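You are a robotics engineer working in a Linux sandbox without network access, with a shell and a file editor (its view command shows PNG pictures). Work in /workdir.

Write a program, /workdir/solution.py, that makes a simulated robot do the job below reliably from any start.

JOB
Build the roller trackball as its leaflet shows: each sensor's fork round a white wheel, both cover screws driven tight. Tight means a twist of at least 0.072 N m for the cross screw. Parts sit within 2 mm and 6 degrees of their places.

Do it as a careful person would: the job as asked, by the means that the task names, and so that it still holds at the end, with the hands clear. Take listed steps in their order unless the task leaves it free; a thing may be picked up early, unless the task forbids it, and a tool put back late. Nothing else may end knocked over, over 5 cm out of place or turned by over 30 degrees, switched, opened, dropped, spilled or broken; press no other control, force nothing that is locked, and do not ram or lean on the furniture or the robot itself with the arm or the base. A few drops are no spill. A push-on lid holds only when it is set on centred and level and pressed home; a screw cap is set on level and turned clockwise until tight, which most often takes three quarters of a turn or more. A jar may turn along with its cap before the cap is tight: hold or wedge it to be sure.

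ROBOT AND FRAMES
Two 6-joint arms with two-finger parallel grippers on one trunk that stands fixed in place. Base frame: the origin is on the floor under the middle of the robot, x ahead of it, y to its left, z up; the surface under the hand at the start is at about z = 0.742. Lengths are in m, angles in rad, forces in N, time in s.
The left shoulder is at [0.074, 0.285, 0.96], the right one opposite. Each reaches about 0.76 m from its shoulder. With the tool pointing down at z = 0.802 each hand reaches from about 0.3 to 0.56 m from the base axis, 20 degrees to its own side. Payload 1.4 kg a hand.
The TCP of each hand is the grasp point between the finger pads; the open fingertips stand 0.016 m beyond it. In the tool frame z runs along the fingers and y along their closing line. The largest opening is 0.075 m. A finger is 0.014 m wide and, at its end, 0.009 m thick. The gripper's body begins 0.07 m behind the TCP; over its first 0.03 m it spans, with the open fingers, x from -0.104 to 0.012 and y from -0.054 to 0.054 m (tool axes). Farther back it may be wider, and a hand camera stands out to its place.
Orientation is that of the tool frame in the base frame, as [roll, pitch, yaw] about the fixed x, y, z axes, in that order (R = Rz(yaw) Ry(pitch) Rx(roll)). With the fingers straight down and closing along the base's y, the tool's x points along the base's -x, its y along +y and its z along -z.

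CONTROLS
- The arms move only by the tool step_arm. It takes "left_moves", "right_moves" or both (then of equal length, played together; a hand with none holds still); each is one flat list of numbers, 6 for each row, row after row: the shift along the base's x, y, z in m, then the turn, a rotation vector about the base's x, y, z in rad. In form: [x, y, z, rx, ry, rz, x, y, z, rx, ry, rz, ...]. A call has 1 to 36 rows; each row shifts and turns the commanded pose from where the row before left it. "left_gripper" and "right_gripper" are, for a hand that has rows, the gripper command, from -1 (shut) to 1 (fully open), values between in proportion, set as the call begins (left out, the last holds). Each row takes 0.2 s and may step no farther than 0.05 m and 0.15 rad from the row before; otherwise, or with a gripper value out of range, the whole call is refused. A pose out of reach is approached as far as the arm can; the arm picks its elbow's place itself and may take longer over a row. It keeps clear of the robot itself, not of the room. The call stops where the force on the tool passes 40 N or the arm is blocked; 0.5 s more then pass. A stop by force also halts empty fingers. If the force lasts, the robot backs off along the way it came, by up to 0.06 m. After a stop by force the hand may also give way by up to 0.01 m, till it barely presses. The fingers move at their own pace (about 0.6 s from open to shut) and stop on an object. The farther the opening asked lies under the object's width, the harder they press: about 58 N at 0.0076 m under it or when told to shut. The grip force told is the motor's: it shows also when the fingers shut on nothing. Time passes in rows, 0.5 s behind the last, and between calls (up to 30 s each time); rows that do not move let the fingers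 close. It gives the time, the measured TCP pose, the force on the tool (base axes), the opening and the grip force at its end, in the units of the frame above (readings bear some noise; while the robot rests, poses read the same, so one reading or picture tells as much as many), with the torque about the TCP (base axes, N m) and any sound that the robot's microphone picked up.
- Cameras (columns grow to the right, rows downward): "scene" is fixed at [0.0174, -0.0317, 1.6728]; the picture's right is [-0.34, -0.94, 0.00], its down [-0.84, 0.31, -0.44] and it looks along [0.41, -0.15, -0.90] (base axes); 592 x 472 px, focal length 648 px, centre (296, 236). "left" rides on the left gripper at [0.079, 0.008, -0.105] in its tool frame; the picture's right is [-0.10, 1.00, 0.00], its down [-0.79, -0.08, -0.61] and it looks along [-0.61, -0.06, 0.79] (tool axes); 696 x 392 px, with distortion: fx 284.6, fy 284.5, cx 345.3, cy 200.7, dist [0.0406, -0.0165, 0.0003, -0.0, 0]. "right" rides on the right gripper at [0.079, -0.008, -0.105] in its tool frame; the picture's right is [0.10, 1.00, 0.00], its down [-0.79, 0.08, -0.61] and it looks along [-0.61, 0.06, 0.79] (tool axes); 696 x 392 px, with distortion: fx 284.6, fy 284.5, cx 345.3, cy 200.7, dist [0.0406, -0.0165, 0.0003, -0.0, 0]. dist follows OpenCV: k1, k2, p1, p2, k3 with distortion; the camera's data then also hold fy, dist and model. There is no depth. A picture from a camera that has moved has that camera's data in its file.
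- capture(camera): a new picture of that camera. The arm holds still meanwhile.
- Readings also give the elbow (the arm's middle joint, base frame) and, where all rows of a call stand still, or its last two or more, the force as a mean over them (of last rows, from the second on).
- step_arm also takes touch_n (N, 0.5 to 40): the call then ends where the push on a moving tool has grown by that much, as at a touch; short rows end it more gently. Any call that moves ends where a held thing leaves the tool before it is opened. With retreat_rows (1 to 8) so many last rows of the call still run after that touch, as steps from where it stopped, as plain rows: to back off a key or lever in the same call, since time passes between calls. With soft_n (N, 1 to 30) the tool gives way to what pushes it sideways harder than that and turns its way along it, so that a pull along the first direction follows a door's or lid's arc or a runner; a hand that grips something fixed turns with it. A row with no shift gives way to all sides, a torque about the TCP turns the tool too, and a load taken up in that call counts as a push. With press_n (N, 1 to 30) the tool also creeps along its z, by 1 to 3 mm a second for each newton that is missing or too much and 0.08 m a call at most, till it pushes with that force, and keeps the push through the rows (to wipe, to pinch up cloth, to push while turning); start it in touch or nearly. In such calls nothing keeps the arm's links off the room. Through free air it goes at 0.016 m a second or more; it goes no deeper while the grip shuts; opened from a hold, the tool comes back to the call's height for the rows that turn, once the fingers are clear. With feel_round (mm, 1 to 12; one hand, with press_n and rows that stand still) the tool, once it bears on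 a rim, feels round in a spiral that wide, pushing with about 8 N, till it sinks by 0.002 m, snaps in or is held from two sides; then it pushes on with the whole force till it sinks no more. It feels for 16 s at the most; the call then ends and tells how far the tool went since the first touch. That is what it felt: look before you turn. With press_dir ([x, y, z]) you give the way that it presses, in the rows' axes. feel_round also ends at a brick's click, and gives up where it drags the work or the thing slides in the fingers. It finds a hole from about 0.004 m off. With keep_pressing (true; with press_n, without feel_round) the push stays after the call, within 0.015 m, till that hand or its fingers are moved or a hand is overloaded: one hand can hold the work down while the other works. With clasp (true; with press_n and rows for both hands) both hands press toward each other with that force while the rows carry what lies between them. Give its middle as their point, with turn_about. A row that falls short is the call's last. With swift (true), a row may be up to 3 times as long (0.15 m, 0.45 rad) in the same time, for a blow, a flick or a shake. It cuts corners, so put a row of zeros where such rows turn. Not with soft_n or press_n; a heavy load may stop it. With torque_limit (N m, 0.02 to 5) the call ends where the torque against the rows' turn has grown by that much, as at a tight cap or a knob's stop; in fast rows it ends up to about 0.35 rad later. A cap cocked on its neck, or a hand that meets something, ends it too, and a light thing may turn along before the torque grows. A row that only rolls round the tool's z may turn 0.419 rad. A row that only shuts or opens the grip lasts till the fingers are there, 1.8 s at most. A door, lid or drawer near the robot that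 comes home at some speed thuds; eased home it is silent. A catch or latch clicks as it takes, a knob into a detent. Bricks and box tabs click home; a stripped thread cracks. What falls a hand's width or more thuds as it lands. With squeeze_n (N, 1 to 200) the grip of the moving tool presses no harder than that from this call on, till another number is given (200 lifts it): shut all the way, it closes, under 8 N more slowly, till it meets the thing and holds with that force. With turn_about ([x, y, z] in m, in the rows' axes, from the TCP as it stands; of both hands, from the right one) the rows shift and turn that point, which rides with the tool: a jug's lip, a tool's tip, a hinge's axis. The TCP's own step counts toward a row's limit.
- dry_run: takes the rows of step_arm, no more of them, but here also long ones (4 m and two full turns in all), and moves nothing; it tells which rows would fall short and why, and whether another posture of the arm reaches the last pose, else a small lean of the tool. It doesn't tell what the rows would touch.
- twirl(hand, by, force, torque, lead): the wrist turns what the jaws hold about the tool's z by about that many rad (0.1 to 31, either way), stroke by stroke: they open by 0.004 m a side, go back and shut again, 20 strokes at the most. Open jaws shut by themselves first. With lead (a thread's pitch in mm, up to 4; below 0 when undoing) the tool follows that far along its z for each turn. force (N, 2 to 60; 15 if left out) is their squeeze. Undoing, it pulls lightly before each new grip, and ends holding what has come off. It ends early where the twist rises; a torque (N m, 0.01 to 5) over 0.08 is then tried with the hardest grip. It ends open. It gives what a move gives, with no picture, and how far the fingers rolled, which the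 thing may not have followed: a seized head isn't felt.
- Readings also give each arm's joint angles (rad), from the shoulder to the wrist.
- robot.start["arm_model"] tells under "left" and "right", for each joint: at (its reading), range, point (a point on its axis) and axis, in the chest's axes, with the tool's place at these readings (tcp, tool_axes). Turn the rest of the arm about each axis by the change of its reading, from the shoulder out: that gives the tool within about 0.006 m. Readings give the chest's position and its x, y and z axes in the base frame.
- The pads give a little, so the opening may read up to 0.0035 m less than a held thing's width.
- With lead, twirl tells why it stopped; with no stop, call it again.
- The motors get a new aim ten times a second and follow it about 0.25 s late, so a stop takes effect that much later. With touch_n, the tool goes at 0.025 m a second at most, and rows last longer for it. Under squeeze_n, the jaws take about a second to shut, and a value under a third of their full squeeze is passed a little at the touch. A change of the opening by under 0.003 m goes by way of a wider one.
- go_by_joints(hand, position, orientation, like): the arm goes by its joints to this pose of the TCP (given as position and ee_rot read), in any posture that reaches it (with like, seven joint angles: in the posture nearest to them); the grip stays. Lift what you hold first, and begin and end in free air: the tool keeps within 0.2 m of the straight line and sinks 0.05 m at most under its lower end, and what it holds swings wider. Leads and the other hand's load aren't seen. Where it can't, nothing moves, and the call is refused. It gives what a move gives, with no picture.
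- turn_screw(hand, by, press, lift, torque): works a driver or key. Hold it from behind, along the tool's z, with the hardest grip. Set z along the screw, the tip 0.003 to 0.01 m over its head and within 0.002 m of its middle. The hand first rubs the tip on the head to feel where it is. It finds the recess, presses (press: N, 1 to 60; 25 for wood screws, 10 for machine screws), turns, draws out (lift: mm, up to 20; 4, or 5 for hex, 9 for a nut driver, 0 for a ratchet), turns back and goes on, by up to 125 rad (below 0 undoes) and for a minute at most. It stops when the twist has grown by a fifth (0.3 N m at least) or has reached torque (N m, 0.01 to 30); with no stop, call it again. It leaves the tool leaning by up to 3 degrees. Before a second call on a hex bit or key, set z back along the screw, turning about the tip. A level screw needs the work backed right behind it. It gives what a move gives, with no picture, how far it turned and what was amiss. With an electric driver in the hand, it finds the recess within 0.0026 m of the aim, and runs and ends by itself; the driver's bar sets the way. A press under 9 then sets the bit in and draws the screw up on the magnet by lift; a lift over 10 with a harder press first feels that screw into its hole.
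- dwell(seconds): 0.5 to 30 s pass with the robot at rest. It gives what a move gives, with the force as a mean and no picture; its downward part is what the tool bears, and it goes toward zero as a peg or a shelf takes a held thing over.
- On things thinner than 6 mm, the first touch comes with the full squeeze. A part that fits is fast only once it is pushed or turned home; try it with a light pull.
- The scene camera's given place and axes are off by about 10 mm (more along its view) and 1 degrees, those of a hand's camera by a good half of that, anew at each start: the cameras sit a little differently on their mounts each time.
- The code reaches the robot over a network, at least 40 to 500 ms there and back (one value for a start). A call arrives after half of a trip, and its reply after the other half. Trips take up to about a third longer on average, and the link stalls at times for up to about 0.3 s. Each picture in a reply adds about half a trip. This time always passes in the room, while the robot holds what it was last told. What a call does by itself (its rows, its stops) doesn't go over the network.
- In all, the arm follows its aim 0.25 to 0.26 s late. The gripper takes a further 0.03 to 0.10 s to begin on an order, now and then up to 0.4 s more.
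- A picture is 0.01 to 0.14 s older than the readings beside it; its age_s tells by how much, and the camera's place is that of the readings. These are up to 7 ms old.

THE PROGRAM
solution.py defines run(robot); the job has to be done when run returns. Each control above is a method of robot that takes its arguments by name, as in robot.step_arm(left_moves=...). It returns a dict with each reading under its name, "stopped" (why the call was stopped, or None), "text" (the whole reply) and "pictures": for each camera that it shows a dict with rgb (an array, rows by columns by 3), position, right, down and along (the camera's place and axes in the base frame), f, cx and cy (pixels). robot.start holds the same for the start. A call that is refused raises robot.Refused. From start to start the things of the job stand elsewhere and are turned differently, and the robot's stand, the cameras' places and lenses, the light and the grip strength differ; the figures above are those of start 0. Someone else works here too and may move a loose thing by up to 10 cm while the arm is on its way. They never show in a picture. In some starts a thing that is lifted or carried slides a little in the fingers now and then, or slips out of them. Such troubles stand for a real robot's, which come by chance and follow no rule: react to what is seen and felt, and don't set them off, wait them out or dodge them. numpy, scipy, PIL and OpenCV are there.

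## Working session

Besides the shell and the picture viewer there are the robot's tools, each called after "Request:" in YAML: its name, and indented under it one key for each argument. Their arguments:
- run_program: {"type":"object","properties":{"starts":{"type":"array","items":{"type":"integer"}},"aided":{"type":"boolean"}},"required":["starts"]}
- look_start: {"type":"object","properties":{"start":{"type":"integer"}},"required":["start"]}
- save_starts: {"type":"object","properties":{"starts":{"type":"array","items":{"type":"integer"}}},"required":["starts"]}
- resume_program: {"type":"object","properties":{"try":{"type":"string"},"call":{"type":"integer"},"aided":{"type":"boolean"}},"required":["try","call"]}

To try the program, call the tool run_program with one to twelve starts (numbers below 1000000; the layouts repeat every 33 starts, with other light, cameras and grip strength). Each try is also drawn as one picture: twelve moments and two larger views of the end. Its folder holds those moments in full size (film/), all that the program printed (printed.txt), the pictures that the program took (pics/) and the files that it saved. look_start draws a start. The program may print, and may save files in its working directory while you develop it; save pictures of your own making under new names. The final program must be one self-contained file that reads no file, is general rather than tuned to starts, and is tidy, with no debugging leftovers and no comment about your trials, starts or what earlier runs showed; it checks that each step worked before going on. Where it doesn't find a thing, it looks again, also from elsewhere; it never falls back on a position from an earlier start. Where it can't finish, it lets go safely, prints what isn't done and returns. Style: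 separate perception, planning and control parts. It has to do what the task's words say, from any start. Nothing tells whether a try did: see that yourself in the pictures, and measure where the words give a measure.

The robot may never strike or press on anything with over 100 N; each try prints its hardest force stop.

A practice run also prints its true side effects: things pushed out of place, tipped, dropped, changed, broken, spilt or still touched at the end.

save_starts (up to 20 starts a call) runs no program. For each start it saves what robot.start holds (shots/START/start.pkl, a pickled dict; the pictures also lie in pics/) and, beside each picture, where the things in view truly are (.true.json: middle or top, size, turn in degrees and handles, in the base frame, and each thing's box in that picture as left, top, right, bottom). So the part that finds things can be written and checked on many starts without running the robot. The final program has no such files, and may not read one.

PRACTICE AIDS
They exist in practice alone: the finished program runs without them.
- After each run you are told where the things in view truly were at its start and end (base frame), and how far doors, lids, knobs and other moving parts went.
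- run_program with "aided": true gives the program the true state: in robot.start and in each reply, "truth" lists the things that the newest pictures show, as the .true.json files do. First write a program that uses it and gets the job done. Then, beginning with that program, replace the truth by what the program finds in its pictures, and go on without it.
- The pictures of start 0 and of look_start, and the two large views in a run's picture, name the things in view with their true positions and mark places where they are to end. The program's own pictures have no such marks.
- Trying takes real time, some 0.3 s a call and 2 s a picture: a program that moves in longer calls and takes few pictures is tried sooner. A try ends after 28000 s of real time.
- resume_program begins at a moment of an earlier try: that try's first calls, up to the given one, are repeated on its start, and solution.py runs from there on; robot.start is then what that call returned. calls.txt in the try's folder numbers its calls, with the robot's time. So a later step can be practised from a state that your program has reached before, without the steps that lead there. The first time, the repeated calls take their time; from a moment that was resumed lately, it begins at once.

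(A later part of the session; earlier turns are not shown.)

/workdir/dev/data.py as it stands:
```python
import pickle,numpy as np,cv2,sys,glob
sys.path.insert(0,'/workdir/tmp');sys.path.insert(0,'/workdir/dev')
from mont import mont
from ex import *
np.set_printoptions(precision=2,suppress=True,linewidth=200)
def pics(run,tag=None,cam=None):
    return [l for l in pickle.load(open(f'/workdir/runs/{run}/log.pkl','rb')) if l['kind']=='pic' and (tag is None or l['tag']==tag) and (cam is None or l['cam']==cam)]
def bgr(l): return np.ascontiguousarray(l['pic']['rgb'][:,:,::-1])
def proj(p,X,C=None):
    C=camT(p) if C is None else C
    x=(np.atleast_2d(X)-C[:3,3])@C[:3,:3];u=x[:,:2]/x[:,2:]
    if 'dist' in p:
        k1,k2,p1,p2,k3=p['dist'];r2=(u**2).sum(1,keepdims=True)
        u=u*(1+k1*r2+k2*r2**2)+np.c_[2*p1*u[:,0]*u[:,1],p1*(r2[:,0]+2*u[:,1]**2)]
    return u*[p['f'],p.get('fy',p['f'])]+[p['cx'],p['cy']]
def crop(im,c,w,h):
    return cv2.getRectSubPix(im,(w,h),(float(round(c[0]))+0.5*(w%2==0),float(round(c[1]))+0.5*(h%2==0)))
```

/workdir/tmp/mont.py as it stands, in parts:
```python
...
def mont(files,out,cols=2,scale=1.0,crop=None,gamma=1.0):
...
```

```bash
cd /workdir && cat dev/models.py dev/cal_f.py dev/cal_r.py dev/cal_s.py
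```

```text
import sys;sys.path.insert(0,'/workdir/dev')
from data import *
exec(open('/workdir/src/a_geometry.py').read())
COLOURS={k:np.array(v,float) for k,v in dict(table=(.55,.65,.68),grey=(.33,.33,.35),white=(.85,.85,.82),green=(.1,.55,.22),black=(.06,.06,.06),finger=(.13,.13,.13),steel=(np.nan,)*3,brass=(.8,.6,.15),blue=(.2,.4,.68),red=(.8,.08,.1),cream=(.92,.88,.78),ring=(.18,.18,.18),rubber=(.16,.14,.12),handle=(.15,.28,.62)).items()}
exec(open('/workdir/src/c_match.py').read())
def rpose(r,h): return pose(r[h+'_position'],Rotation.from_euler('xyz',r[h+'_ee_rot']).as_matrix())
def truth_of(l,name,k=0):
    t=[t for t in l['truth'] if t['name']==name]
    return flat(*t[k]['centre'][:2],t[k]['yaw']*DEG) if len(t)>k else None
def draw(pic,items,scale=3,roi=None,gamma=0.7,search=True):
    im=(255*np.clip(pic.rgb[:,:,::-1],0,1)**gamma).astype(np.uint8)
    E=[Edges(pic,s,f,[(a,b) for a,b,*_ in items if b is not f],u[0] if u else f[:3,2]) for s,f,*u in items]
    if roi is None:
        px=E[0].pixels;roi=[*np.maximum(px.min(0)-8,0).astype(int),*(px.max(0)+8).astype(int)]
    im=cv2.resize(im[roi[1]:roi[3],roi[0]:roi[2]],None,fx=scale,fy=scale,interpolation=cv2.INTER_CUBIC)
    for e in E:
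        if len(e.index)==0: continue
        e.search(1.5,0)
        for p,w,o in zip(e.pixels,e.weights,e.offsets):
            c=(0,0,255) if w>0.4 and abs(o)<0.8 else (255,0,255)
            cv2.circle(im,tuple(np.rint(((p-roi[:2]+0.5)*scale-0.5)*16).astype(int)),16 if scale<5 else 24,c,-1,cv2.LINE_AA,4)
    return im
def calibrate(build,P,views,free,rounds=3,width=1.5,spacing=1.5,spread=None,prior=2.0,verbose=True):
    """views: list of dict(pic,frame,others,[up],[spread],[guess])"""
    for it in range(rounds):
        sh=Shape(build(P),spacing);V0=sh.corners
        dV=[]
        for k in free:
            Q=dict(P);Q[k]+=0.01;dV.append((np.vstack([p for p,_ in build(Q)])*MM-V0)/0.01)
        dV=np.array(dV);A=np.eye(len(free))/prior**2;bb=np.zeros(len(free));sh_=[]
        for v in views:
            sp=v.get('spread',[.01,.01,.01,.1,.1,.1])
            f=fit_shape(v['pic'],sh,v['frame'],sp,v.get('others',()),v.get('up'),reach=2)
            if 'spread' not in v: v['frame']=f.frame
            v['fit']=f;sh_.append(f.share)
            e=Edges(v['pic'],sh,f.frame,v.get('others',()),v.get('up',f.frame[:3,2]))
            if len(e.index)<8: continue
            e.search(width,0)
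            r,J=e.misfit(f.frame);w=e.weights/(1+(r/(0.45*width))**2)**2/(0.25*np.sqrt(1+len(r)/25))**2
            s=sh.shares[e.index];d=dV[:,sh.ends[e.index,0]]*(1-s)+dV[:,sh.ends[e.index,1]]*s
            G=np.einsum('knj,nj->nk',d,J[:,:3]);J=np.c_[J,np.where(e.shiny,0,e.change.sum(1)/3**.5)]
            pr=np.diag(np.r_[1/np.square(sp),25]);N=J.T@(J*w[:,None])+pr;C=J.T@(G*w[:,None]);Ni=np.linalg.inv(N)
            gj=J.T@(r*w)+pr@np.r_[step_of(inverse(v['frame'])@f.frame),0]
            A+=G.T@(G*w[:,None])-C.T@Ni@C;bb+=G.T@(r*w)-C.T@Ni@gj
        st=-np.linalg.solve(A,bb);sd=np.sqrt(np.diag(np.linalg.inv(A)))
        for k,x in zip(free,st): P[k]+=float(x)
        if verbose: print('share',round(np.mean(sh_),3),'maxstep',np.abs(st).max().round(2))
    print(', '.join(f'{k}={P[k]:.2f}~{s:.2f}' for k,s in zip(free,sd)))
    return P
def cradle(P,half,mat='white'):
    out=[]
    for yaw in(0,180):
        a,b=half-P['cw']/2,half+P['cw']/2
        one=[box((a,b),(-P['pin'],P['pin']),(P['floor'],P['bed']),mat),wall(half+P['ein'],half+P['eout'],(-P['ew'],P['ew']),P['floor'],P['etop'],(P['eb'],P['ed']),mat)]
        one+=placed([wall(P['pin'],P['pout'],(-b,-a),P['floor'],P['ptop'],(P['pb'],P['pd']),mat)],yaw=90)
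        one+=placed([wall(P['pin'],P['pout'],(a,b),P['floor'],P['ptop'],(P['pb'],P['pd']),mat)],yaw=-90)
        out+=placed(one,yaw=yaw)
    return out
def housing(P):
    o=[box((-55,55),(-55,55),(0,P['floor']),'grey')]
    for yaw in(0,90,180,270):
        o+=placed([box((P['win'],56),(-56,56),(0,P['wtop']),'grey'),box((P['win'],P['lout']),(-P['lout'],P['lout']),(P['wtop'],P['ltop']),'grey')],yaw=yaw)
    for s in(1,-1):
        o+=[rod([(P['floor'],P['br']),(P['btop'],P['br'])],'grey',at=(s*P['boss'],-s*P['boss'])),rod([(P['btop']-1,P['hr']),(P['btop']+.02,P['hr'])],'black',at=(s*P['boss'],-s*P['boss']),sides=12)]
    half=placed(cradle(P,P['ehalf']),P['ex'],P['ey'])
    so=[]
    for yaw,a,b in((0,P['sa'],P['sb']),(180,P['sa'],P['sb']),(90,P['sb'],P['sa']),(270,P['sb'],P['sa'])):
        so+=placed([wall(a,a+P['st'],(-b-P['st'],b+P['st']),P['floor'],P['stop2' if yaw==270 else 'stop'],(P['sbev'],P['sd']),'green')],yaw=yaw)
    half+=placed(so,P['sx'],P['sy'])
    return o+half+mirrored(half)+placed(cradle(P,P['ihalf']),P['ir']*.5**.5,-P['ir']*.5**.5,yaw=45)
PH=dict(floor=3,win=51,wtop=21,lout=53.5,ltop=24,br=7,btop=41,boss=42,hr=2.5,cw=4,pin=7.8,pout=10.3,bed=8,ptop=18,pb=2,pd=2.5,ein=2.5,eout=4.5,ew=7.5,etop=12,eb=1.5,ed=1.5,ehalf=14.5,ex=0,ey=21,ihalf=13,ir=23,sa=8.5,sb=5,st=2,stop=11,sbev=1.5,sd=2,sx=25,sy=38)
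from models import *
def nominal(h):
    s=1 if h=='right' else -1
    return pose((.0792,-.0078*s,-.1049),rotation(np.array([-30.57,-27.73,81.08] if s>0 else [-28.43,-31.36,91.73])*DEG))
def finger(P,k=''):
    y=lambda z:P['y0']+P['ys']*(-z/50)
    tip=[(P['a0'],P['yt'],P['z0']),(P['b0'],P['yt'],P['zb']),(P['a1'],P['t0'],P['z1']),(P['b0'],P['t0'],P['zb']-1),(P['b1'],P['yb'],P['zb1']),(P['b1']+2,P['t0']+1,P['zb1'])]
    s=(P['z2']-P['zb1'])/(-50-P['zb1']);far=P['b1']+(P['b2']-P['b1'])*s
    mid=[(P['a2']+.3,2,P['z2']),(P['a2'],P['t2'],P['z2']),(far,P['yb']+(P['y2']-P['yb'])*s,P['z2']),(far+8,P['t2'],P['z2'])]
    base=[(5,3,-50),(P['b2'],P['y2'],-50),(P['a3'+k],P['t3'+k],P['z3'+k]),(P['b2']+12,P['t3'+k]-3,P['z3'+k]),(P['a5'+k],P['t5'+k],P['z5'+k]),(P['b2']+12,P['t5'+k]-3,P['z5'+k]),(4,6,-58),(P['b2'],6,-58)]
    return [(np.array(tip+mid,float),'finger'),(np.array(mid+base,float),'finger')]
def jaws(P,w):
    return [((p+[0,w/2,0])*[1,s,1],m) for s in(1,-1) for p,m in finger(P,'' if s>0 else 'L')]
BODY=Shape([box((-104,12),(-54,54),(-100,-62),'finger')])
P=dict(a0=3.5,z0=16,b0=-2,zb=17.5,a1=3.5,t0=2,z1=15,b1=-7,zb1=15,a4=4.8,t4=4,z4=5,a2=5,t2=6,z2=-15,b2=-56,a3=2,t3=26,z3=-44,a5=3.4,t5=25,z5=-60)
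P.update(y0=0,ys=0,yt=0,yb=0.5,y2=3,a3L=2,t3L=25,z3L=-44,a5L=3.4,t5L=25,z5L=-62)
P.update({'a0': 2.99, 'z0': 16.29, 'b0': -6.68, 'zb': 16.0, 'a1': 4.82, 't0': 2.43, 'z1': 16, 'b1': -19.35, 'zb1': 0.56, 'a4': 4.8, 't4': 4.0, 'z4': 5.0, 'a2': 4.36, 't2': 7.42, 'z2': -9.41, 'b2': -65.38, 'a3': 5.3, 't3': 23, 'z3': -49, 'a5': 5.4, 't5': 25, 'z5': -59, 'y0': 0.0, 'ys': 0.0, 'yt': 0.09, 'yb': 0.01, 'y2': 3.28, 'a3L': 5.57, 't3L': 23.08, 'z3L': -49.59, 'a5L': 0.04, 't5L': 27.19, 'z5L': -62.57})
if __name__=='__main__':
  groups=[]
  for s in range(33):
    if s in (11,0,1,3,4,5,6,7): continue
    st=pickle.load(open(f'/workdir/shots/{s}/start.pkl','rb'))
    for h in HANDS:
        groups.append(dict(s=s,h=h,G=inverse(nominal(h)),F=inverse(nominal(h)),views=[(Picture(st['pictures'][h]),75)]))
  for s in(11,0,1,3,4,5,6,7):
    for h in HANDS:
        L=pics(f'008_start{s}','fing',h)
        groups.append(dict(s=s,h=h,G=inverse(nominal(h)),F=inverse(nominal(h)),views=[(Picture(l['pic']),l['r'][h+'_width']*1000) for l in L[:3]]))
  sp=np.array([.003]*3+[.009]*3)
  for g in groups:
    pic,w=g['views'][0];sh=Shape(jaws(P,w),2);F=g['G']
    fits=[]
    for dz in(-10,-5,0,5,10):
        F=shift(z=dz*MM)@g['G']
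        for reach in(30,4): f=fit_shape(pic,sh,F,sp*1.5,[],-F[:3,2],reach);F=f.frame
        fits.append(f)
    f=max(fits,key=lambda f:f.share);g['F']=f.frame;g['share']=f.share
  print([round(g['share'],2) for g in groups])
  groups=[g for g in groups if g['share']>0.45]
  free=list(P)
  for it in range(24):
    width=3 if it<6 else 1.5
    A=np.eye(len(free))/3**2;bb=np.zeros(len(free));cache={};res=[]
    for g in groups:
        n=len(free);N=np.zeros((7+n,7+n));gr=np.zeros(7+n)
        for pic,w in g['views']:
            w=round(w,1)
            if w not in cache:
                sh=Shape(jaws(P,w),2);dV=[]
                for k in free:
                    Q=dict(P);Q[k]+=0.01;dV.append((np.vstack([p for p,_ in jaws(Q,w)])*MM-sh.corners)/0.01)
                cache[w]=sh,np.array(dV)
            sh,dV=cache[w]
            e=Edges(pic,sh,g['F'],[],-g['F'][:3,2]);e.search(width,0)
            r,J=e.misfit(g['F']);wt=e.weights/(1+(r/(0.45*width))**2)**2/(0.25*np.sqrt(1+len(r)/25))**2*(e.points[:,2]>-.056)*(e.pixels[:,1]<325)
            s=sh.shares[e.index];d=dV[:,sh.ends[e.index,0]]*(1-s)+dV[:,sh.ends[e.index,1]]*s
            JJ=np.c_[J,e.change.sum(1)/3**.5,np.einsum('knj,nj->nk',d,J[:,:3])]
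            N+=JJ.T@(JJ*wt[:,None]);gr+=JJ.T@(r*wt);res.append(np.median(np.abs(r[wt>0])))
        # prior on the camera's own pose
        D=inverse(g['F']);E0=inverse(g['G'])
        def err(F): return gap_between(E0,inverse(F))
        Jp=np.array([(err(g['F']@nudge(np.eye(6)[i]*1e-5))-err(g['F']))/1e-5 for i in range(6)]).T/sp[:,None]
        N[:6,:6]+=Jp.T@Jp;gr[:6]+=Jp.T@(err(g['F'])/sp);N[6,6]+=25
        Ni=np.linalg.inv(N[:7,:7]);C=N[:7,7:]
        A+=N[7:,7:]-C.T@Ni@C;bb+=gr[7:]-C.T@Ni@gr[:7];g['t']=(Ni,C,gr[:7])
    st=-np.linalg.solve(A,bb) if it>1 else np.zeros(len(free))
    for k,x in zip(free,st): P[k]+=float(x)
    for g in groups:
        Ni,C,gr=g['t'];d=-Ni@(gr+C@st);g['F']=g['F']@nudge(d);g['sw']=d[6];g['sd']=np.sqrt(np.diag(Ni))
    print(it,np.mean(res).round(3),np.abs(st).max().round(2))
  print({k:round(v,2) for k,v in P.items()})
  D=np.array([gap_between(inverse(g['G']),inverse(g['F']))/([MM]*3+[DEG]*3) for g in groups]);print(len(D),D.mean(0),D.std(0))
  for g in groups[-16:]: print(g['s'],g['h'],gap_between(inverse(g['G']),inverse(g['F']))/([MM]*3+[DEG]*3),round(g['sw'],2),g['sd'][:6]/([MM]*3+[DEG]*3))
  pickle.dump((P,{(g['s'],g['h']):inverse(g['F']) for g in groups}),open('/workdir/tmp/calf.pkl','wb'))
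  g=groups[-3]
  mont([draw(p,[(Shape(jaws(P,w),2),g['F'],-g['F'][:3,2])],2,[130,150,530,360],gamma=.5) for p,w in g['views']],'/workdir/tmp/a.png',2)
from cal_f import *
PF,MO=pickle.load(open('/workdir/tmp/calf.pkl','rb'))
PH,_=pickle.load(open('/workdir/tmp/calh2.pkl','rb'))
COLOURS.update(steel=np.array((.62,.6,.56)),chrome=np.array((np.nan,)*3),seal=np.array((.5,.08,.1)))
JAW=Shape(jaws(PF,75)+[box((-104,12),(-54,54),(-100,-60),'finger')],2)
def roller(P,drum='steel',wheel=True):
    h=P['bh'];w=P['bw']/2
    o=[rod([(-h+w,P['dr']),(h-w,P['dr'])],drum,0)]
    for s in(1,-1):
        o+=[rod([(s*h-w,P['br']),(s*h+w,P['br'])],'steel',0),rod([(s*h-w-.03,P['sr']),(s*h+w+.03,P['sr'])],'seal',0),rod([(s*h,P['ir']),(s*(h+w+.06),P['ir'])],'steel',0,sides=12)]
    if wheel: o+=[rod([(h+w,P['ar']),(P['w0'],P['ar'])],'steel',0,sides=12),rod([(P['w0'],P['wr']),(P['w1'],P['wr'])],'white',0,sides=24)]
    return o
def screw(P):
    return [rod([(-P['hh'],P['hr']),(-P['hc'],P['hr']),(0,P['ht'])],'chrome',sides=14),rod([(-20,P['shr']),(-P['hh'],P['shr'])],'chrome',sides=10)]
def ballp(r):
    return [rod([(r*np.sin(a),r*np.cos(a)) for a in np.linspace(-1.4,1.4,13)],'red',sides=24)]
def rest(P):
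    o=[box((-P['hx'],P['hx']),(-P['hy'],P['hy']),(0,P['th']),'blue')]
    C=dict(PH);C['floor']=P['th']
    for k in('bed','ptop','etop'): C[k]=PH[k]+P['cz']
    for k,x in enumerate((P['x0'],P['x1'],P['x2'])):
        o+=placed(cradle(C,14.2,'blue'),x,P['cy'],yaw=90)+placed(roller(P,'brass' if k==2 else 'steel',k<2),x,P['cy'],P['rz'],yaw=90)
    for x in(P['s0'],P['s1']):
        o+=[rod([(P['th'],P['pr']),(P['pt'],P['pr'])],'blue',at=(x,P['sy']))]+placed(screw(P),x,P['sy'],P['sz'])
    return o+placed(ballp(P['ball']),P['bx'],P['by'],P['bz'])
PR=dict(bh=14,bw=4,dr=6.2,br=7.5,sr=6.3,ir=3.6,ar=3,w0=26,w1=28,wr=10.5,hh=5,hr=4.4,hc=1,ht=3.6,shr=2.4,hx=112,hy=52,th=5,cz=0,x0=-92,x1=-41,x2=9.7,cy=-12,rz=18,s0=56,s1=98,sy=-40,pr=6,pt=13,sz=26,ball=25.4,bx=78,by=24,bz=33)
def gather(tag,name,sh,runs=('007_start8','007_start17','007_start2'),least=0.3,tags=None,k=0):
    views=[]
    for run in runs:
        s=int(run.split('start')[1]);X=MO[s,'right']
        dq={8:[-5.9,-19.2,21.2,-25.9,-7,64.4],17:[-5.7,-16.6,19.8,-10.3,9.7,61.9],2:[20.8,-23.3,23.7,-44.5,29.4,-3.2],0:[-9.5,-19.9,24.7,22.9,49.6,-40.4]}[s]
        K=Kin(pickle.load(open('/workdir/shots/0/start.pkl','rb')),'right')
        for l in pics(run,None,'right'):
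            if l['tag'] not in tag or truth_of(l,name,k) is None: continue
            q=K.ik(rpose(l['r'],'right'),joints(l['r'],'right'));C=K.fk(q+np.array(dq)*1e-3)@X
            pic=Picture(l['pic']);F=inverse(C)@truth_of(l,name,k);oth=[(JAW,inverse(X))]
            G=F
            for reach in(10,3): f=fit_shape(pic,sh,F,[.004,.004,.002,.015,.015,.03],oth,None,reach);F=f.frame
            print(run,l['tag'],round(f.share,2),int(f.count),step_of(inverse(G)@F)/([MM]*3+[DEG]*3))
            if f.share>least and f.count>20: views.append(dict(pic=pic,frame=F,others=oth,l=l,guess=G,run=run))
    return views
if __name__=='__main__':
    P=PR;views=gather(('rest',),'roller rest',Shape(rest(P)))
    P=calibrate(rest,P,views,[k for k in P if k not in('hx','bw')],rounds=3,width=3)
    P=calibrate(rest,P,views,[k for k in P if k not in('hx',)],rounds=5,width=1.5)
    pickle.dump(P,open('/workdir/tmp/calr.pkl','wb'));sh=Shape(rest(P))
    mont([draw(views[i]['pic'],[(sh,views[i]['frame'])]+views[i]['others'],3,r) for i,r in ((0,[130,0,600,200]),(1,[50,0,520,200]))],'/workdir/tmp/a.png',1)
from cal_r import *
def sensor(P):
    w=P['w'];o=[box((-w,w),(P['y0'],P['y1']),(0,P['h']),'black'),box((-w,w),(P['y1'],P['y2']),(0,P['h2']),'green'),box((-P['cw'],P['cw']),(P['cy'],P['y1']),(P['h'],28),'green')]
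    return o+[box((s*P['f0'],s*P['f1']),(P['fy'],P['y0']),(P['fz0'],P['fz1']),'black') for s in(1,-1)]
PS=dict(w=8,y0=-3,y1=4.5,y2=6,h=27,h2=27,cw=7,cy=-2.3,f0=2.5,f1=6.5,fy=-9.7,fz0=7.5,fz1=16)
def ring(r0,r1,z0,z1,mat,n=28):
    a=np.arange(n+1)*2*np.pi/n;g=2/(1+np.cos(np.pi/n))
    return [(np.array([(g*r*np.cos(t),g*r*np.sin(t),z) for r in(r0,r1) for t in a[i:i+2] for z in(z0,z1)]),mat) for i in range(n)]
def cover(P):
    o=[box((-56,56),(-56,56),(0,P['h']),'cream'),rod([(P['h'],P['r1']),(P['top'],P['r1'])],'ring',sides=32),rod([(P['h'],P['r0']),(P['top']+.02,P['r0'])],'hollow',sides=32)]
    return o+[rod([(P['h']-1,P['hr']),(P['h']+.02,P['hr'])],'black',at=(s*P['hx'],-s*P['hx']),sides=12) for s in(1,-1)]
COLOURS['hollow']=np.array((.3,.36,.38))
PC=dict(h=23,r1=28.5,r0=23,top=31,hr=3,hx=41.1)
def driver(P):
    return [rod([(102,P['r_t']),(P['t1'],P['sr']),(P['t2'],P['sr'])],'rubber',0,sides=10),rod([(P['t2'],P['sr']),(P['c0'],P['sr'])],'chrome',0,sides=10),
      rod([(P['c0'],P['rc0']),(P['c1'],P['rc1']),(P['c2'],P['rc2']),(P['c3'],P['rc3'])],'handle',0),rod([(P['c3'],P['rc3']),(P['b0'],P['rb0'])],'handle',0),
      rod([(P['b0'],P['rb0']),(-42,P['rb1']),(-56,P['rb2']),(-72,P['rb3']),(P['b1'],P['rb4'])],'rubber',0),rod([(P['b1'],P['rb4']),(-95,P['re1']),(P['e2'],P['re2']),(P['e3'],P['re3'])],'handle',0)]
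PD=dict(r_t=.8,t1=97,sr=3,t2=84,c0=-2,rc0=9,c1=-5,rc1=12,c2=-10,rc2=12.5,c3=-17,rc3=11,b0=-26,rb0=12,rb1=15,rb2=16,rb3=16,b1=-86,rb4=15.5,re1=13.5,e2=-100,re2=10,e3=-102,re3=5)
def cam_views(name,tags,runs=('007_start8','007_start17','007_start2')):
    for run in runs:
        s=int(run.split('start')[1]);X=MO[s,'right']
        dq={8:[-5.9,-19.2,21.2,-25.9,-7,64.4],17:[-5.7,-16.6,19.8,-10.3,9.7,61.9],2:[20.8,-23.3,23.7,-44.5,29.4,-3.2]}[s]
        K=Kin(pickle.load(open('/workdir/shots/0/start.pkl','rb')),'right')
        for l in pics(run,None,'right'):
            if l['tag'] not in tags: continue
            q=K.ik(rpose(l['r'],'right'),joints(l['r'],'right'));C=K.fk(q+np.array(dq)*1e-3)@X
            ts=[t for t in l['truth'] if t['name']==name]
            if not ts: continue
            t=min(ts,key=lambda t:np.linalg.norm(np.array(t['centre'])-rpose(l['r'],'right')[:3,3]))
            yield run,l,inverse(C)@flat(*t['centre'][:2],t['yaw']*DEG),[(JAW,inverse(X))]
def collect(name,tags,sh,alts,sp,reach=14,least=0.3):
    views=[]
    for run,l,G0,oth in cam_views(name,tags):
        pic=Picture(l['pic']);fits=[]
        for i,A in enumerate(alts):
            F=G0@A
            for r in(reach,3,2): f=fit_shape(pic,sh,F,sp,oth,G0[:3,2],r);F=f.frame
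            fits.append((f.share,i,f))
        _,i,f=max(fits,key=lambda x:x[0])
        print(run,i,round(f.share,2),int(f.count),step_of(inverse(G0@alts[i])@f.frame)/([MM]*3+[DEG]*3))
        if f.share>least: views.append(dict(pic=pic,frame=f.frame,others=oth,l=l,up=G0[:3,2],spread=sp))
    return views
if __name__=='__main__':
  w=sys.argv[1]
  if w=='s':
    P=PS;b=sensor;views=collect('optical fork sensor',('sensor',),Shape(b(P),1),[turn(z=k*90*DEG) for k in range(4)],[.004,.004,.002,.01,.01,.03],20);fix=('y1',);sp=1
  if w=='c':
    P=PC;b=cover;views=collect('trackball cover',('cover',),Shape(b(P)),[turn(z=k*90*DEG) for k in range(2)],[.004,.004,.002,.01,.01,.03]);fix=();sp=1.5
  if w=='d':
    P=PD;b=driver;views=collect('blue screwdriver',('driver',),Shape(b(P)),[shift(z=.0155),shift(z=.012)@turn(y=3*DEG)],[.004,.004,.003,1e-4,.03,.03],20,0.2);fix=();sp=1.5
  P=calibrate(b,P,views,[k for k in P if k not in fix],rounds=4,width=3,spacing=sp)
  for v in views: v['frame']=v['fit'].frame
  P=calibrate(b,P,views,[k for k in P if k not in fix],rounds=5,width=1.5,spacing=sp)
  pickle.dump(P,open(f'/workdir/tmp/cal{w}.pkl','wb'));sh=Shape(b(P),sp)
  ims=[draw(v['pic'],[(sh,v['fit'].frame,v['up'])]+v['others'],4 if w=='s' else 2) for v in views[:12 if w=='s' else 6]]
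  H=max(i.shape[0] for i in ims);W=max(i.shape[1] for i in ims)
  mont([cv2.copyMakeBorder(i,0,H-i.shape[0],0,W-i.shape[1],0) for i in ims],f'/workdir/tmp/{w}.png',6 if w=='s' else 2)
```

```bash
cd /workdir && cat dev/kin.py dev/ex.py dev/data.py dev/kinerr.py tmp/mont.py tmp/tab.py; OMP_NUM_THREADS=1 python3 tmp/tab.py; python3 - <<'E'
import pickle
for f in ['calf','calr','cals','calc','cald']:
    d=pickle.load(open(f'tmp/{f}.pkl','rb'))
    P=d[0] if isinstance(d,tuple) else d
    print(f,{k:round(float(v),2) for k,v in P.items()} if isinstance(P,dict) else P)
E
```

```text
import numpy as np
from scipy.spatial.transform import Rotation as Rot
IDX=[0,1,3,4,5,6]
def rotv(v):
    a=np.linalg.norm(v)
    if a<1e-12: return np.eye(3)
    x,y,z=np.asarray(v)/a
    K=np.array([[0,-z,y],[z,0,-x],[-y,x,0]])
    return np.eye(3)+np.sin(a)*K+(1-np.cos(a))*K@K
def logr(R): return Rot.from_matrix(R).as_rotvec()
def T(R=None,p=None):
    M=np.eye(4)
    if R is not None: M[:3,:3]=R
    if p is not None: M[:3,3]=p
    return M
def inv(M): return T(M[:3,:3].T,-M[:3,:3].T@M[:3,3])
def down(yaw=0,pitch=0,roll=0):
    return rotv([0,0,np.radians(yaw)])@rotv([0,np.radians(pitch),0])@rotv([np.radians(roll),0,0])@np.diag([-1.,1,-1])
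def pose(r,h): return T(Rot.from_euler('xyz',r[h+'_ee_rot']).as_matrix(),r[h+'_position'])
def joints(r,h): return np.array(r[h+'_joint angles'])[IDX]
class Kin:
    def __init__(s,start,h):
        m=start['arm_model'][h]
        s.at=np.array(m['at'])[IDX]; s.P=np.array(m['point'])[IDX]+[0,0,0.96]; s.A=np.array(m['axis'])[IDX]
        s.A/=np.linalg.norm(s.A,axis=1)[:,None]
        s.lim=np.array(m['range'])[IDX]
        s.T0=T(Rot.from_matrix(np.array(m['tool_axes']).T).as_matrix(),np.array(m['tcp'])+[0,0,0.96])
    def chain(s,q):
        M=np.eye(4);P=[];A=[]
        for j in range(6):
            P.append(M[:3,:3]@s.P[j]+M[:3,3]);A.append(M[:3,:3]@s.A[j])
            R=rotv(s.A[j]*(q[j]-s.at[j]));M=M@T(R,s.P[j]-R@s.P[j])
        return M@s.T0,np.array(P),np.array(A)
    def fk(s,q): return s.chain(q)[0]
    def jac(s,q):
        M,P,A=s.chain(q)
        return M,np.vstack([np.cross(A,M[:3,3]-P).T,A.T])
    def ik(s,G,q0):
        q=np.array(q0,float)
        for i in range(60):
            M,J=s.jac(q);e=np.r_[G[:3,3]-M[:3,3],logr(G[:3,:3]@M[:3,:3].T)]
            if np.abs(e).max()<1e-7: break
            d=np.linalg.solve(J.T@J+1e-8*np.eye(6),J.T@e); q+=d*min(1,0.3/np.abs(d).max())
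        return q
# exploration helpers
from kin import *
import pickle,time
class Bot:
    def __init__(s,robot):
        s.robot=robot; s.r=robot.start; s.log=[]
        st=robot.start
        if 'arm_model' not in st: st=pickle.load(open('/workdir/shots/0/start.pkl','rb'))
        s.K={h:Kin(st,h) for h in('left','right')}
        s.cmd={h:pose(s.r,h) for h in('left','right')}
    def rows(s,h,Ts,**kw):
        mv=[];C=s.cmd[h]
        for G in Ts:
            mv+=[float(x) for x in np.r_[G[:3,3]-C[:3,3],logr(G[:3,:3]@C[:3,:3].T)]];C=G
        r=s.robot.step_arm(**{h+'_moves':mv},**kw)
        s.cmd[h]=C;s.r=r
        s.log.append(dict(kind='move',h=h,cmd=C,r={k:v for k,v in r.items() if k!='pictures'},kw=kw))
        return r
    def line(s,h,G,step=0.03,astep=0.12):
        C=s.cmd[h];dp=G[:3,3]-C[:3,3];rv=logr(G[:3,:3]@C[:3,:3].T)
        n=int(max(np.linalg.norm(dp)/step,np.linalg.norm(rv)/astep))+1
        return [T(rotv(rv*i/n)@C[:3,:3],C[:3,3]+dp*i/n) for i in range(1,n+1)]
    def go(s,h,G,still=1,step=0.03,**kw):
        L=s.line(h,G,step)+[G]*still
        while len(L)>36:
            s.rows(h,L[:30],**kw);L=L[30:]
        return s.rows(h,L,**kw)
    def cap(s,c,tag=''):
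        r=s.robot.capture(camera=c)
        s.log.append(dict(kind='pic',cam=c,tag=tag,pic=r['pictures'][c],truth=r.get('truth'),r={k:v for k,v in s.r.items() if k!='pictures'},cmd=dict(s.cmd)))
        return r['pictures'][c]
    def save(s): pickle.dump(s.log,open('log.pkl','wb'))

BAND=np.array([7,24,13,13,14,13])*1e-3
CAM={'right':([0.079,-0.008,-0.105],[0.10,1,0],[-0.79,0.08,-0.61],[-0.61,0.06,0.79])}
def camT(p):
    R=np.array([p['right'],p['down'],p['along']]).T
    return T(Rot.from_matrix(R).as_matrix(),p['position'])
class Bot2(Bot):
    def __init__(s,robot):
        super().__init__(robot)
        st=robot.start
        s.X={h:inv(pose(st,h))@camT(st['pictures'][h]) for h in('left','right')}
        s.lag={h:np.array([BAND,-BAND]) for h in('left','right')}
    def q(s,h): return s.K[h].ik(pose(s.r,h),joints(s.r,h))
    def solve(s,h,G):
        K=s.K[h];az=np.arctan2(G[1,3]-K.P[0][1],G[0,3]-0.06)*K.A[0][2]
        q=K.ik(G,[az,0.6,1.5,1.0,1.57,0.0])
        q[5]=(q[5]+np.pi)%(2*np.pi)-np.pi
        ok=np.abs(K.fk(q)-G).max()<1e-4 and (q>K.lim[:,0]+0.04).all() and (q<K.lim[:,1]-0.04).all()
        return q if ok else None
    def jpath(s,h,Q,**kw):
        K=s.K[h];prev=s.q(h);q0=prev.copy();L=[];C=s.cmd[h]
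        for q in Q:
            d=q-prev;w=np.clip(np.abs(d)/0.0007,0,1)
            G=K.fk(q+np.where(d>0,s.lag[h][0],s.lag[h][1])*w);prev=q
            n=int(max(np.linalg.norm(G[:3,3]-C[:3,3])/0.048,np.linalg.norm(logr(G[:3,:3]@C[:3,:3].T))/0.145))+1
            rv=logr(G[:3,:3]@C[:3,:3].T)
            L+=[T(rotv(rv*i/n)@C[:3,:3],C[:3,3]+(G[:3,3]-C[:3,3])*i/n) for i in range(1,n+1)];C=G
        while len(L)>36:
            s.rows(h,L[:30],**kw);L=L[30:]
        r=s.rows(h,L,**kw);s.log[-1].update(want=Q[-1],q0=q0)
        return r
    def jseg(s,h,a,c,step=0.035):
        K=s.K[h];A=K.fk(a);C=K.fk(c)
        n=int(max(np.linalg.norm(A[:3,3]-C[:3,3])/step,np.abs(a-c).max()/0.11))+1
        return [a+(c-a)*i/n for i in range(1,n+1)]
    def via(s,h,G,up=0.86,**kw):
        q=s.q(h);qt=s.solve(h,G)
        if qt is None: print('unreachable',np.round(G[:3,3],3));return None
        A=s.K[h].fk(q);A[2,3]=max(A[2,3],up);B=G.copy();B[2,3]=max(B[2,3],up)
        qa=s.K[h].ik(A,q);qb=s.K[h].ik(B,qt)
        L=s.jseg(h,q,qa)+s.jseg(h,qa,qb)+s.jseg(h,qb,qt,0.02)
        L=L[:-1]+[L[-1]*0.6+L[-2]*0.4,L[-1]*0.85+L[-2]*0.15,L[-1]]
        return s.jpath(h,L,**kw)
    def view(s,h,tgt,R,zmin,ang=20,dist=0.05):
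        d=R@np.array([-np.sin(np.radians(ang)),0,np.cos(np.radians(ang))])
        while True:
            p=np.array(tgt)-d*dist-R@s.X[h][:3,3]
            pts=[p+R@np.array(v) for v in([0,.045,.016],[0,-.045,.016],[0.1,0,-.105],[0.012,.06,-.07],[0.012,-.06,-.07])]
            if min(x[2] for x in pts)>zmin: return T(R,p)
            dist+=0.002
import pickle,numpy as np,cv2,sys,glob
sys.path.insert(0,'/workdir/tmp');sys.path.insert(0,'/workdir/dev')
from mont import mont
from ex import *
np.set_printoptions(precision=2,suppress=True,linewidth=200)
def pics(run,tag=None,cam=None):
    return [l for l in pickle.load(open(f'/workdir/runs/{run}/log.pkl','rb')) if l['kind']=='pic' and (tag is None or l['tag']==tag) and (cam is None or l['cam']==cam)]
def bgr(l): return np.ascontiguousarray(l['pic']['rgb'][:,:,::-1])
def proj(p,X,C=None):
    C=camT(p) if C is None else C
    x=(np.atleast_2d(X)-C[:3,3])@C[:3,:3];u=x[:,:2]/x[:,2:]
    if 'dist' in p:
        k1,k2,p1,p2,k3=p['dist'];r2=(u**2).sum(1,keepdims=True)
        u=u*(1+k1*r2+k2*r2**2)+np.c_[2*p1*u[:,0]*u[:,1],p1*(r2[:,0]+2*u[:,1]**2)]
    return u*[p['f'],p.get('fy',p['f'])]+[p['cx'],p['cy']]
def crop(im,c,w,h):
    return cv2.getRectSubPix(im,(w,h),(float(round(c[0]))+0.5*(w%2==0),float(round(c[1]))+0.5*(h%2==0)))
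from cal_f import *
_,MO=pickle.load(open('/workdir/tmp/calf.pkl','rb'))
_,V=pickle.load(open('/workdir/tmp/calh2.pkl','rb'))
PH,_=pickle.load(open('/workdir/tmp/calh2.pkl','rb'));sh=Shape(housing(PH))
st=pickle.load(open('/workdir/shots/0/start.pkl','rb'));K=Kin(st,'right')
for run in('007_start8','007_start17','007_start2','007_start0'):
    s=int(run.split('start')[1]);X=MO[s,'right']
    vs=[(F,l) for r,F,l in V if r==run]
    H0=truth_of(vs[0][1],'trackball housing')
    Q=[K.ik(rpose(l['r'],'right'),joints(l['r'],'right')) for F,l in vs]
    fits=[fit_shape(Picture(l['pic']),sh,F,[.01]*3+[.05]*3,[(Shape(jaws(P,75)),inverse(X))],reach=2) for F,l in vs]
    for mode in('q','q+tool','q+base','all'):
        def errs(x):
            H=H0@nudge(np.r_[x[6:8],0,0,0,x[8]]);out=[]
            for f,q in zip(fits,Q):
                C=nudge(x[21:27])@K.fk(q+x[:6])@nudge(x[15:21])@X@nudge(x[9:15])
                out.append(step_of(inverse(f.frame)@inverse(C)@H))
            return np.array(out)
        sg=np.r_[[.05]*6,.0004,.0004,.005,[.0003]*3,[.002]*3,np.array([.004]*3+[.05]*3)*(1 if mode in('q+tool','all') else 1e-4),np.array([.004]*3+[.02]*3)*(1 if mode in('q+base','all') else 1e-4)]
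        def res(z):
            e=errs(z*sg);return np.r_[np.concatenate([np.linalg.cholesky(f.information).T@d for f,d in zip(fits,e)]),z]
        o=least_squares(res,np.zeros(27));x=o.x*sg
        print(run,mode,'chi2',round(2*o.cost,1),'n',6*len(Q),'dq',x[:6]*1000,'tool',x[15:21]*1000,'base',x[21:]*1000,'rms',np.sqrt((errs(x)**2).mean(0))/([MM]*3+[DEG]*3))
import cv2,sys,numpy as np,os
def mont(files,out,cols=2,scale=1.0,crop=None,gamma=1.0):
    ims=[]
    for f in files:
        m=cv2.imread(f) if isinstance(f,str) else f
        if crop: m=m[crop[1]:crop[3],crop[0]:crop[2]]
        if gamma!=1: m=(255*(m/255.)**gamma).astype(np.uint8)
        m=cv2.resize(m,None,fx=scale,fy=scale,interpolation=cv2.INTER_CUBIC if scale>=1 else cv2.INTER_AREA)
        if isinstance(f,str): cv2.putText(m,os.path.basename(f)[:-4],(3,14),0,0.5,(0,255,255),1)
        ims.append(m)
    H=max(m.shape[0] for m in ims);W=max(m.shape[1] for m in ims)
    ims=[cv2.copyMakeBorder(m,0,H-m.shape[0],0,W-m.shape[1],0) for m in ims]
    while len(ims)%cols: ims.append(np.zeros_like(ims[0]))
    cv2.imwrite(out,np.vstack([np.hstack(ims[i:i+cols]) for i in range(0,len(ims),cols)]))
if __name__=='__main__':
    import argparse
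    a=argparse.ArgumentParser();a.add_argument('f',nargs='+');a.add_argument('-c',type=int,default=2);a.add_argument('-s',type=float,default=1);a.add_argument('-o',default='/workdir/tmp/a.png');a.add_argument('-r',type=int,nargs=4);a.add_argument('-g',type=float,default=1)
    a=a.parse_args();mont(a.f,a.o,a.c,a.s,a.r,a.g)
import json,pickle,glob,numpy as np
for i in range(33):
    T={}
    for c in ('scene','left','right'):
        for t in json.load(open(f'shots/{i}/pics/000_{c}.true.json'))['things']:
            T[(t['name'],tuple(t['centre']))]=t
    s=pickle.load(open(f'shots/{i}/start.pkl','rb'))
    ab={'trackball housing':'H','encoder roller':'E','brass idler roller':'I','optical fork sensor':'S','red ball':'B','trackball cover':'C','cross screw':'s','blue screwdriver':'D','yellow parts tray':'Y'}
    o=[]
    for n in ab:
        for k,t in T.items():
            if k[0]==n: o.append(f"{ab[n]}({t['centre'][0]*1000:.0f},{t['centre'][1]*1000:.0f},{t['yaw']:.0f})")
    z=[t['foot_top_z'][0] for k,t in T.items() if k[0] in('trackball housing','trackball cover')]
    print(i,z[:1],' '.join(o))
0 [0.742] H(252,-121,-170) E(455,3,-85) E(460,-48,-85) I(459,-99,-85) S(405,-294,-95) S(455,-341,134) B(501,-164,95) C(275,-279,-102) s(435,-148,95) s(439,-190,95) D(285,-5,-8) Y(348,-402,75)
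1 [0.742] H(244,-144,-12) E(410,21,-88) E(411,-30,-88) I(407,-81,-88) S(296,-361,156) S(345,-303,-42) B(445,-149,92) C(203,-291,180) s(380,-128,92) s(381,-170,92) D(244,-8,-19)
2 [0.742] H(385,-73,-168) E(565,-12,-93) E(563,-63,-93) I(554,-113,-93) S(544,-339,-63) S(423,-369,-156) B(587,-183,87) C(370,-238,172) s(524,-158,87) s(522,-200,87) D(407,72,10) Y(314,-364,73)
3 [0.742] H(227,-23,165) E(418,128,-88) E(420,77,-88) I(416,26,-88) S(431,-201,50) S(331,-58,172) B(455,-41,92) C(261,-181,-106) s(390,-21,92) s(392,-63,92) D(247,123,9)
4 [0.742] H(375,-88,4) E(512,114,-86) E(515,63,-86) I(513,12,-86) S(269,-303,30) S(515,-226,1) B(554,-54,94) C(381,-235,-92) s(488,-37,94) s(491,-78,94) Y(311,-368,123)
5 [0.742] H(321,-67,17) E(526,83,-89) E(527,32,-89) I(523,-19,-89) S(454,-176,133) S(480,-218,-64) B(560,-87,91) C(326,-235,-95) s(497,-108,91) D(330,74,-22) Y(305,-370,119)
6 [0.742] H(336,-6,-96) E(522,118,-97) E(516,67,-97) I(505,17,-96) S(597,-134,19) S(479,-245,92) B(533,-55,84) C(321,-186,-177) s(472,-26,84) s(467,-67,84) D(331,139,16) Y(330,-322,107)
7 [0.742] H(297,-7,-177) E(507,133,-81) E(515,83,-81) I(517,31,-81) S(518,-137,-39) S(337,-252,-87) B(564,-30,99) C(361,-157,-167) s(497,-19,99) s(504,-60,99) D(329,98,5) Y(453,-329,122)
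8 [0.742] H(375,-112,80) E(511,3,-85) E(516,-48,-85) I(515,-99,-85) S(425,-228,44) S(473,-258,13) B(557,-164,95) C(297,-277,10) s(495,-190,95) D(328,18,5) Y(454,-393,83)
9 [0.742] H(364,-132,-180) E(523,-22,-91) E(522,-73,-91) I(515,-124,-91) S(471,-323,10) S(561,-308,146) B(550,-193,89) C(343,-284,-75) s(486,-170,89) s(485,-212,89) D(338,6,16)
10 [0.742] H(298,-96,95) E(482,-14,-96) E(477,-65,-96) I(466,-115,-96) S(450,-265,101) S(425,-338,-49) B(495,-187,84) C(288,-243,-92) s(434,-159,84) s(430,-201,84) D(284,43,-8)
11 [0.742] H(525,-326,118) E(537,23,-96) E(531,-28,-96) I(520,-78,-96) S(341,-16,-149) S(318,-71,-42) B(542,-137,-101) C(393,-175,-90) s(487,-121,84) s(482,-163,84) D(389,121,-5) Y(318,-316,106)
12 [0.742] H(265,-109,-91) E(404,-45,-90) E(404,-96,-90) I(398,-147,-90) S(301,-289,-68) S(312,-348,-19) B(434,-216,90) C(206,-267,78) s(370,-194,90) s(370,-236,90) D(287,33,9)
13 [0.742] H(301,-74,-154) E(483,111,-89) E(484,60,-89) I(479,9,-89) S(451,-321,-109) S(463,-259,4) B(516,-59,91) C(265,-234,-103) s(451,-38,91) s(452,-80,91) Y(305,-365,87)
14 [0.742] H(369,-85,97) E(555,8,-92) E(554,-43,-92) I(546,-94,-92) S(464,-133,134) S(611,-256,-114) B(580,-164,88) C(347,-233,103) s(516,-140,88) s(515,-181,88) D(378,27,1) Y(484,-300,121)
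15 [0.742] H(386,-14,-91) E(527,63,-91) E(526,12,-91) I(519,-39,-91) S(543,136,39) S(563,-272,56) B(553,-108,89) C(367,-194,-93) s(490,-85,89) s(489,-127,89) D(337,92,-2)
16 [0.742] H(253,-10,2) E(461,95,-88) E(463,44,-88) I(459,-7,-88) S(412,154,46) S(188,-134,-34) B(497,-74,92) C(320,-191,-87) s(432,-54,92) s(434,-96,92) D(283,110,16)
17 [0.742] H(363,-61,-83) E(564,39,-90) E(564,-12,-90) I(559,-63,-89) S(477,-110,-115) S(436,-391,-172) B(595,-131,91) C(378,-224,-67) s(531,-110,91) s(532,-152,91) D(388,39,0) Y(352,-343,87)
18 [0.742] H(313,-21,-112) E(529,118,-87) E(532,67,-87) I(528,15,-87) S(531,-197,153) S(431,-326,-177) B(568,-51,93) C(376,-171,-84) s(503,-32,93) s(505,-74,93) D(362,126,-9) Y(270,-309,96)
19 [0.742] H(313,-24,-1) E(508,106,-91) E(507,55,-91) I(500,5,-91) S(594,-120,7) S(607,-238,89) B(534,-65,89) C(453,-231,-135) s(471,-41,89) s(470,-83,89) Y(292,-293,70)
20 [0.742] H(318,-102,94) E(513,-20,-84) E(518,-71,-84) I(517,-122,-84) S(369,-440,109) S(541,-280,76) B(560,-187,96) C(337,-260,56) s(498,-213,96) D(339,25,0) Y(264,-390,83)
21 [0.742] H(304,-28,156) E(461,99,-87) E(464,48,-87) I(460,-3,-87) S(542,194,-127) S(533,-150,170) B(500,-69,93) C(317,-182,-89) s(435,-51,93) s(437,-93,93) D(296,106,-7)
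22 [0.742] H(276,-20,0) E(439,147,-92) E(437,96,-92) I(429,45,-92) S(330,-192,47) S(458,-236,-59) B(463,-24,88) C(215,-179,179) s(400,0,88) s(398,-42,88) D(241,110,-11)
23 [0.742] H(317,-24,-43) E(511,67,-82) E(518,17,-82) I(519,-35,-82) S(434,45,-159) S(424,-20,-161) B(563,-98,98) C(335,-201,92) s(497,-84,98) s(503,-126,98) D(334,103,5)
24 [0.742] H(226,-97,22) E(430,76,-90) E(430,25,-90) I(425,-26,-90) S(214,-256,-109) S(428,-166,-171) B(461,-94,90) C(365,-302,138) s(397,-72,90) s(397,-114,90) D(245,35,-12)
25 [0.742] H(336,-76,-66) E(563,69,-92) E(561,18,-92) I(553,-33,-92) S(441,-75,128) S(549,-330,-16) B(586,-102,-99) C(413,-232,-93) s(523,-78,88) s(521,-120,88) D(383,42,1)
26 [0.742] H(261,-7,98) E(479,61,-92) E(477,10,-92) I(469,-40,-92) S(365,-20,21) S(480,-331,106) B(502,-110,88) C(292,-179,-93) s(439,-86,88) s(437,-128,88) D(285,136,1) Y(370,-302,124)
27 [0.742] H(306,-23,118) E(524,32,-90) E(524,-19,-90) I(517,-70,-90) S(423,-93,13) S(442,40,-14) B(553,-138,90) C(362,-186,-95) s(489,-116,90) s(489,-158,90) D(388,124,-10) Y(310,-326,75)
28 [0.742] H(312,-23,-92) E(451,163,-87) E(454,113,-87) I(451,61,-87) S(512,-218,-133) S(526,-116,78) B(491,-5,93) C(324,-174,-110) s(425,13,93) s(428,-29,93) D(285,101,-4) Y(304,-301,85)
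29 [0.742] H(341,-11,82) E(527,167,-90) E(527,116,-90) I(521,65,-90) S(524,-204,140) S(498,-327,-174) B(556,-4,90) C(391,-159,174) s(492,19,90) s(492,-23,90) D(359,86,1) Y(287,-242,90)
30 [0.742] H(304,-57,-14) E(502,134,-89) E(503,83,-89) I(498,32,-89) S(448,-106,-59) S(263,-226,-125) B(535,-35,91) C(492,-225,-87) s(471,-15,91) s(471,-57,91) D(326,114,-25) Y(362,-296,95)
31 [0.742] H(330,-34,12) E(538,65,-96) E(532,14,-96) I(521,-36,-96) S(432,-70,-166) S(583,-204,-180) B(549,-108,84) C(354,-201,-91) s(488,-79,84) s(483,-121,84) D(348,98,3) Y(379,-324,73)
32 [0.742] H(335,-34,-84) E(507,117,-84) E(512,67,-84) I(512,15,-84) S(479,-148,-16) S(257,-153,-109) B(555,-49,96) C(350,-198,-92) s(489,-34,96) s(493,-76,96) D(337,70,-2) Y(368,-312,97)
calf {'a0': 3.44, 'z0': 15.05, 'b0': -6.09, 'zb': 14.87, 'a1': 5.38, 't0': 2.35, 'z1': 16.05, 'b1': -18.61, 'zb1': -0.12, 'a4': 4.8, 't4': 4.0, 'z4': 5.0, 'a2': 4.24, 't2': 7.5, 'z2': -9.39, 'b2': -64.28, 'a3': 5.08, 't3': 18.88, 'z3': -38.63, 'a5': 5.74, 't5': 24.48, 'z5': -53.76, 'y0': 0.0, 'ys': 0.0, 'yt': 0.05, 'yb': -0.05, 'y2': 3.23, 'a3L': 5.7, 't3L': 22.95, 'z3L': -50.27, 'a5L': -0.5, 't5L': 28.23, 'z5L': -64.92}
calr {'bh': 14.13, 'bw': 3.94, 'dr': 5.77, 'br': 6.94, 'sr': 6.88, 'ir': 3.53, 'ar': 2.21, 'w0': 26.03, 'w1': 27.97, 'wr': 10.12, 'hh': 3.03, 'hr': 4.5, 'hc': 0.51, 'ht': 4.52, 'shr': 2.52, 'hx': 112.0, 'hy': 52.05, 'th': 5.0, 'cz': -1.05, 'x0': -92.55, 'x1': -41.24, 'x2': 9.88, 'cy': -11.75, 'rz': 17.39, 's0': 56.26, 's1': 98.3, 'sy': -39.85, 'pr': 5.96, 'pt': 12.06, 'sz': 24.11, 'ball': 24.95, 'bx': 78.29, 'by': 24.24, 'bz': 32.59}
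cals {'w': 8.08, 'y0': -3.23, 'y1': 4.5, 'y2': 6.56, 'h': 27.92, 'h2': 28.5, 'cw': 7.04, 'cy': -3.17, 'f0': 2.44, 'f1': 6.27, 'fy': -9.68, 'fz0': 8.26, 'fz1': 17.02}
calc {'h': 23.15, 'r1': 28.9, 'r0': 22.46, 'top': 31.23, 'hr': 2.9, 'hx': 40.99}
cald {'r_t': 0.83, 't1': 97.9, 'sr': 3.05, 't2': 86.16, 'c0': -0.74, 'rc0': 7.17, 'c1': -1.86, 'rc1': 11.23, 'c2': -6.93, 'rc2': 13.35, 'c3': -19.31, 'rc3': 11.94, 'b0': -24.67, 'rb0': 12.73, 'rb1': 15.89, 'rb2': 16.21, 'rb3': 16.33, 'b1': -85.56, 'rb4': 16.34, 're1': 15.94, 'e2': -100.18, 're2': 11.05, 'e3': -101.48, 're3': 8.57}
```

View /workdir/start0/pics/000_scene.png

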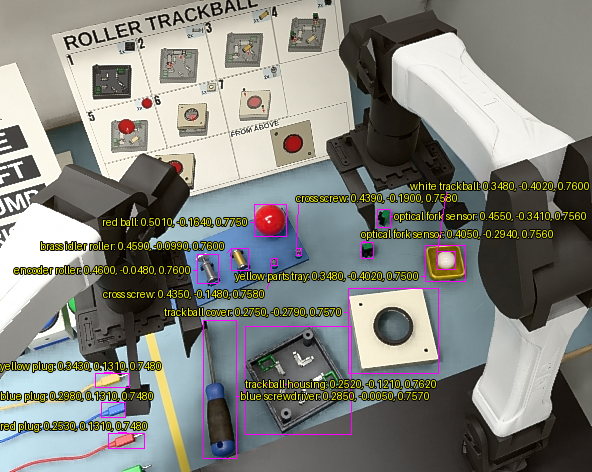

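```bash
cd /workdir && python3 - <<'E'
import pickle,numpy as np,sys,cv2
sys.path.insert(0,'tmp');from mont import mont
ims=[]
for s in range(33):
    st=pickle.load(open(f'shots/{s}/start.pkl','rb'))
    p=st['pictures'].get('scene')
    if s<3 or p is None: print(s,list(st['pictures']), None if p is None else (np.round(p['position'],2),p['f'],p['rgb'].shape))
    if s in(1,2,5,9,11,14): ims.append(p['rgb'][:,:,::-1].copy())
mont(ims,'tmp/a.png',3)
print(st.keys())
print(st['arm_model']['right'])
print(st['arm_model']['left'])
E
```

```text
0 ['scene', 'right', 'left'] (array([ 0.02, -0.03,  1.67]), 648.4, (472, 592, 3))
1 ['scene', 'right', 'left'] (array([-0.04,  0.43,  1.63]), 621.0, (472, 592, 3))
2 ['scene', 'right', 'left'] (array([0.3 , 0.52, 1.34]), 571.1, (472, 592, 3))
dict_keys(['stopped', 'text', 'time', 'left_position', 'left_ee_rot', 'left_force', 'left_moment', 'left_width', 'left_finger_force', 'left_joint angles', 'left_elbow', 'right_position', 'right_ee_rot', 'right_force', 'right_moment', 'right_width', 'right_finger_force', 'right_joint angles', 'right_elbow', 'chest position', 'chest axes', 'pictures', 'arm_model'])
{'at': [0.34104, 0.31433, 0.0, 1.52542, 1.29887, 1.58476, 0.32777], 'range': [[-2.58309, 3.01942], [-1.53589, 2.05949], [0.0, 0.0], [0.03491, 3.05433], [-1.53589, 1.53589], [0.03491, 3.10669], [-2.05949, 2.05949]], 'point': [[0.06, -0.3, -0.0409], [0.0788, -0.2933, 0.0], [0.0788, -0.2933, 0.0], [0.1558, -0.266, 0.2511], [0.3934, -0.1816, 0.2438], [0.4308, -0.1684, 0.1699], [0.3939, -0.182, 0.1345]], 'axis': [[0.0, 0.0, 1.0], [-0.3345, 0.9424, 0.0], [0.0, 0.0, 0.0], [-0.3345, 0.9424, 0.0], [-0.3345, 0.9424, 0.0], [-0.9424, -0.3345, -0.003], [0.0075, -0.0121, -0.9999]], 'slides': [False, False, False, False, False, False, False], 'tcp':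 [0.3509, -0.1842, 0.0032], 'tool_axes': [[-0.9999, -0.0133, -0.0074], [-0.0132, 0.9998, -0.0122], [0.0075, -0.0121, -0.9999]]}
{'at': [-0.50405, 0.10175, 0.0, 1.63485, 1.41302, 1.58406, -0.49044], 'range': [[-2.58309, 3.01942], [-1.53589, 2.05949], [0.0, 0.0], [0.03491, 3.05433], [-1.53589, 1.53589], [0.03491, 3.10669], [-2.05949, 2.05949]], 'point': [[0.06, 0.3, -0.0409], [0.0775, 0.3096, 0.0], [0.0775, 0.3096, 0.0], [0.101, 0.3226, 0.2626], [0.3213, 0.4441, 0.2814], [0.3553, 0.4629, 0.2071], [0.3203, 0.4441, 0.1721]], 'axis': [[0.0, 0.0, -1.0], [-0.4829, 0.8757, 0.0], [0.0, 0.0, 0.0], [-0.4829, 0.8757, 0.0], [-0.4829, 0.8757, 0.0], [0.8756, 0.4829, -0.0079], [0.0133, -0.0078, 0.9999]], 'slides': [False, False, False, False, False, False, False], 'tcp': [0.2745, 0.4445, 0.0417], 'tool_axes': [[-0.9998, -0.0136, 0.0132], [-0.0135, 0.9999, 0.008], [-0.0133, 0.0078, -0.9999]]}
```

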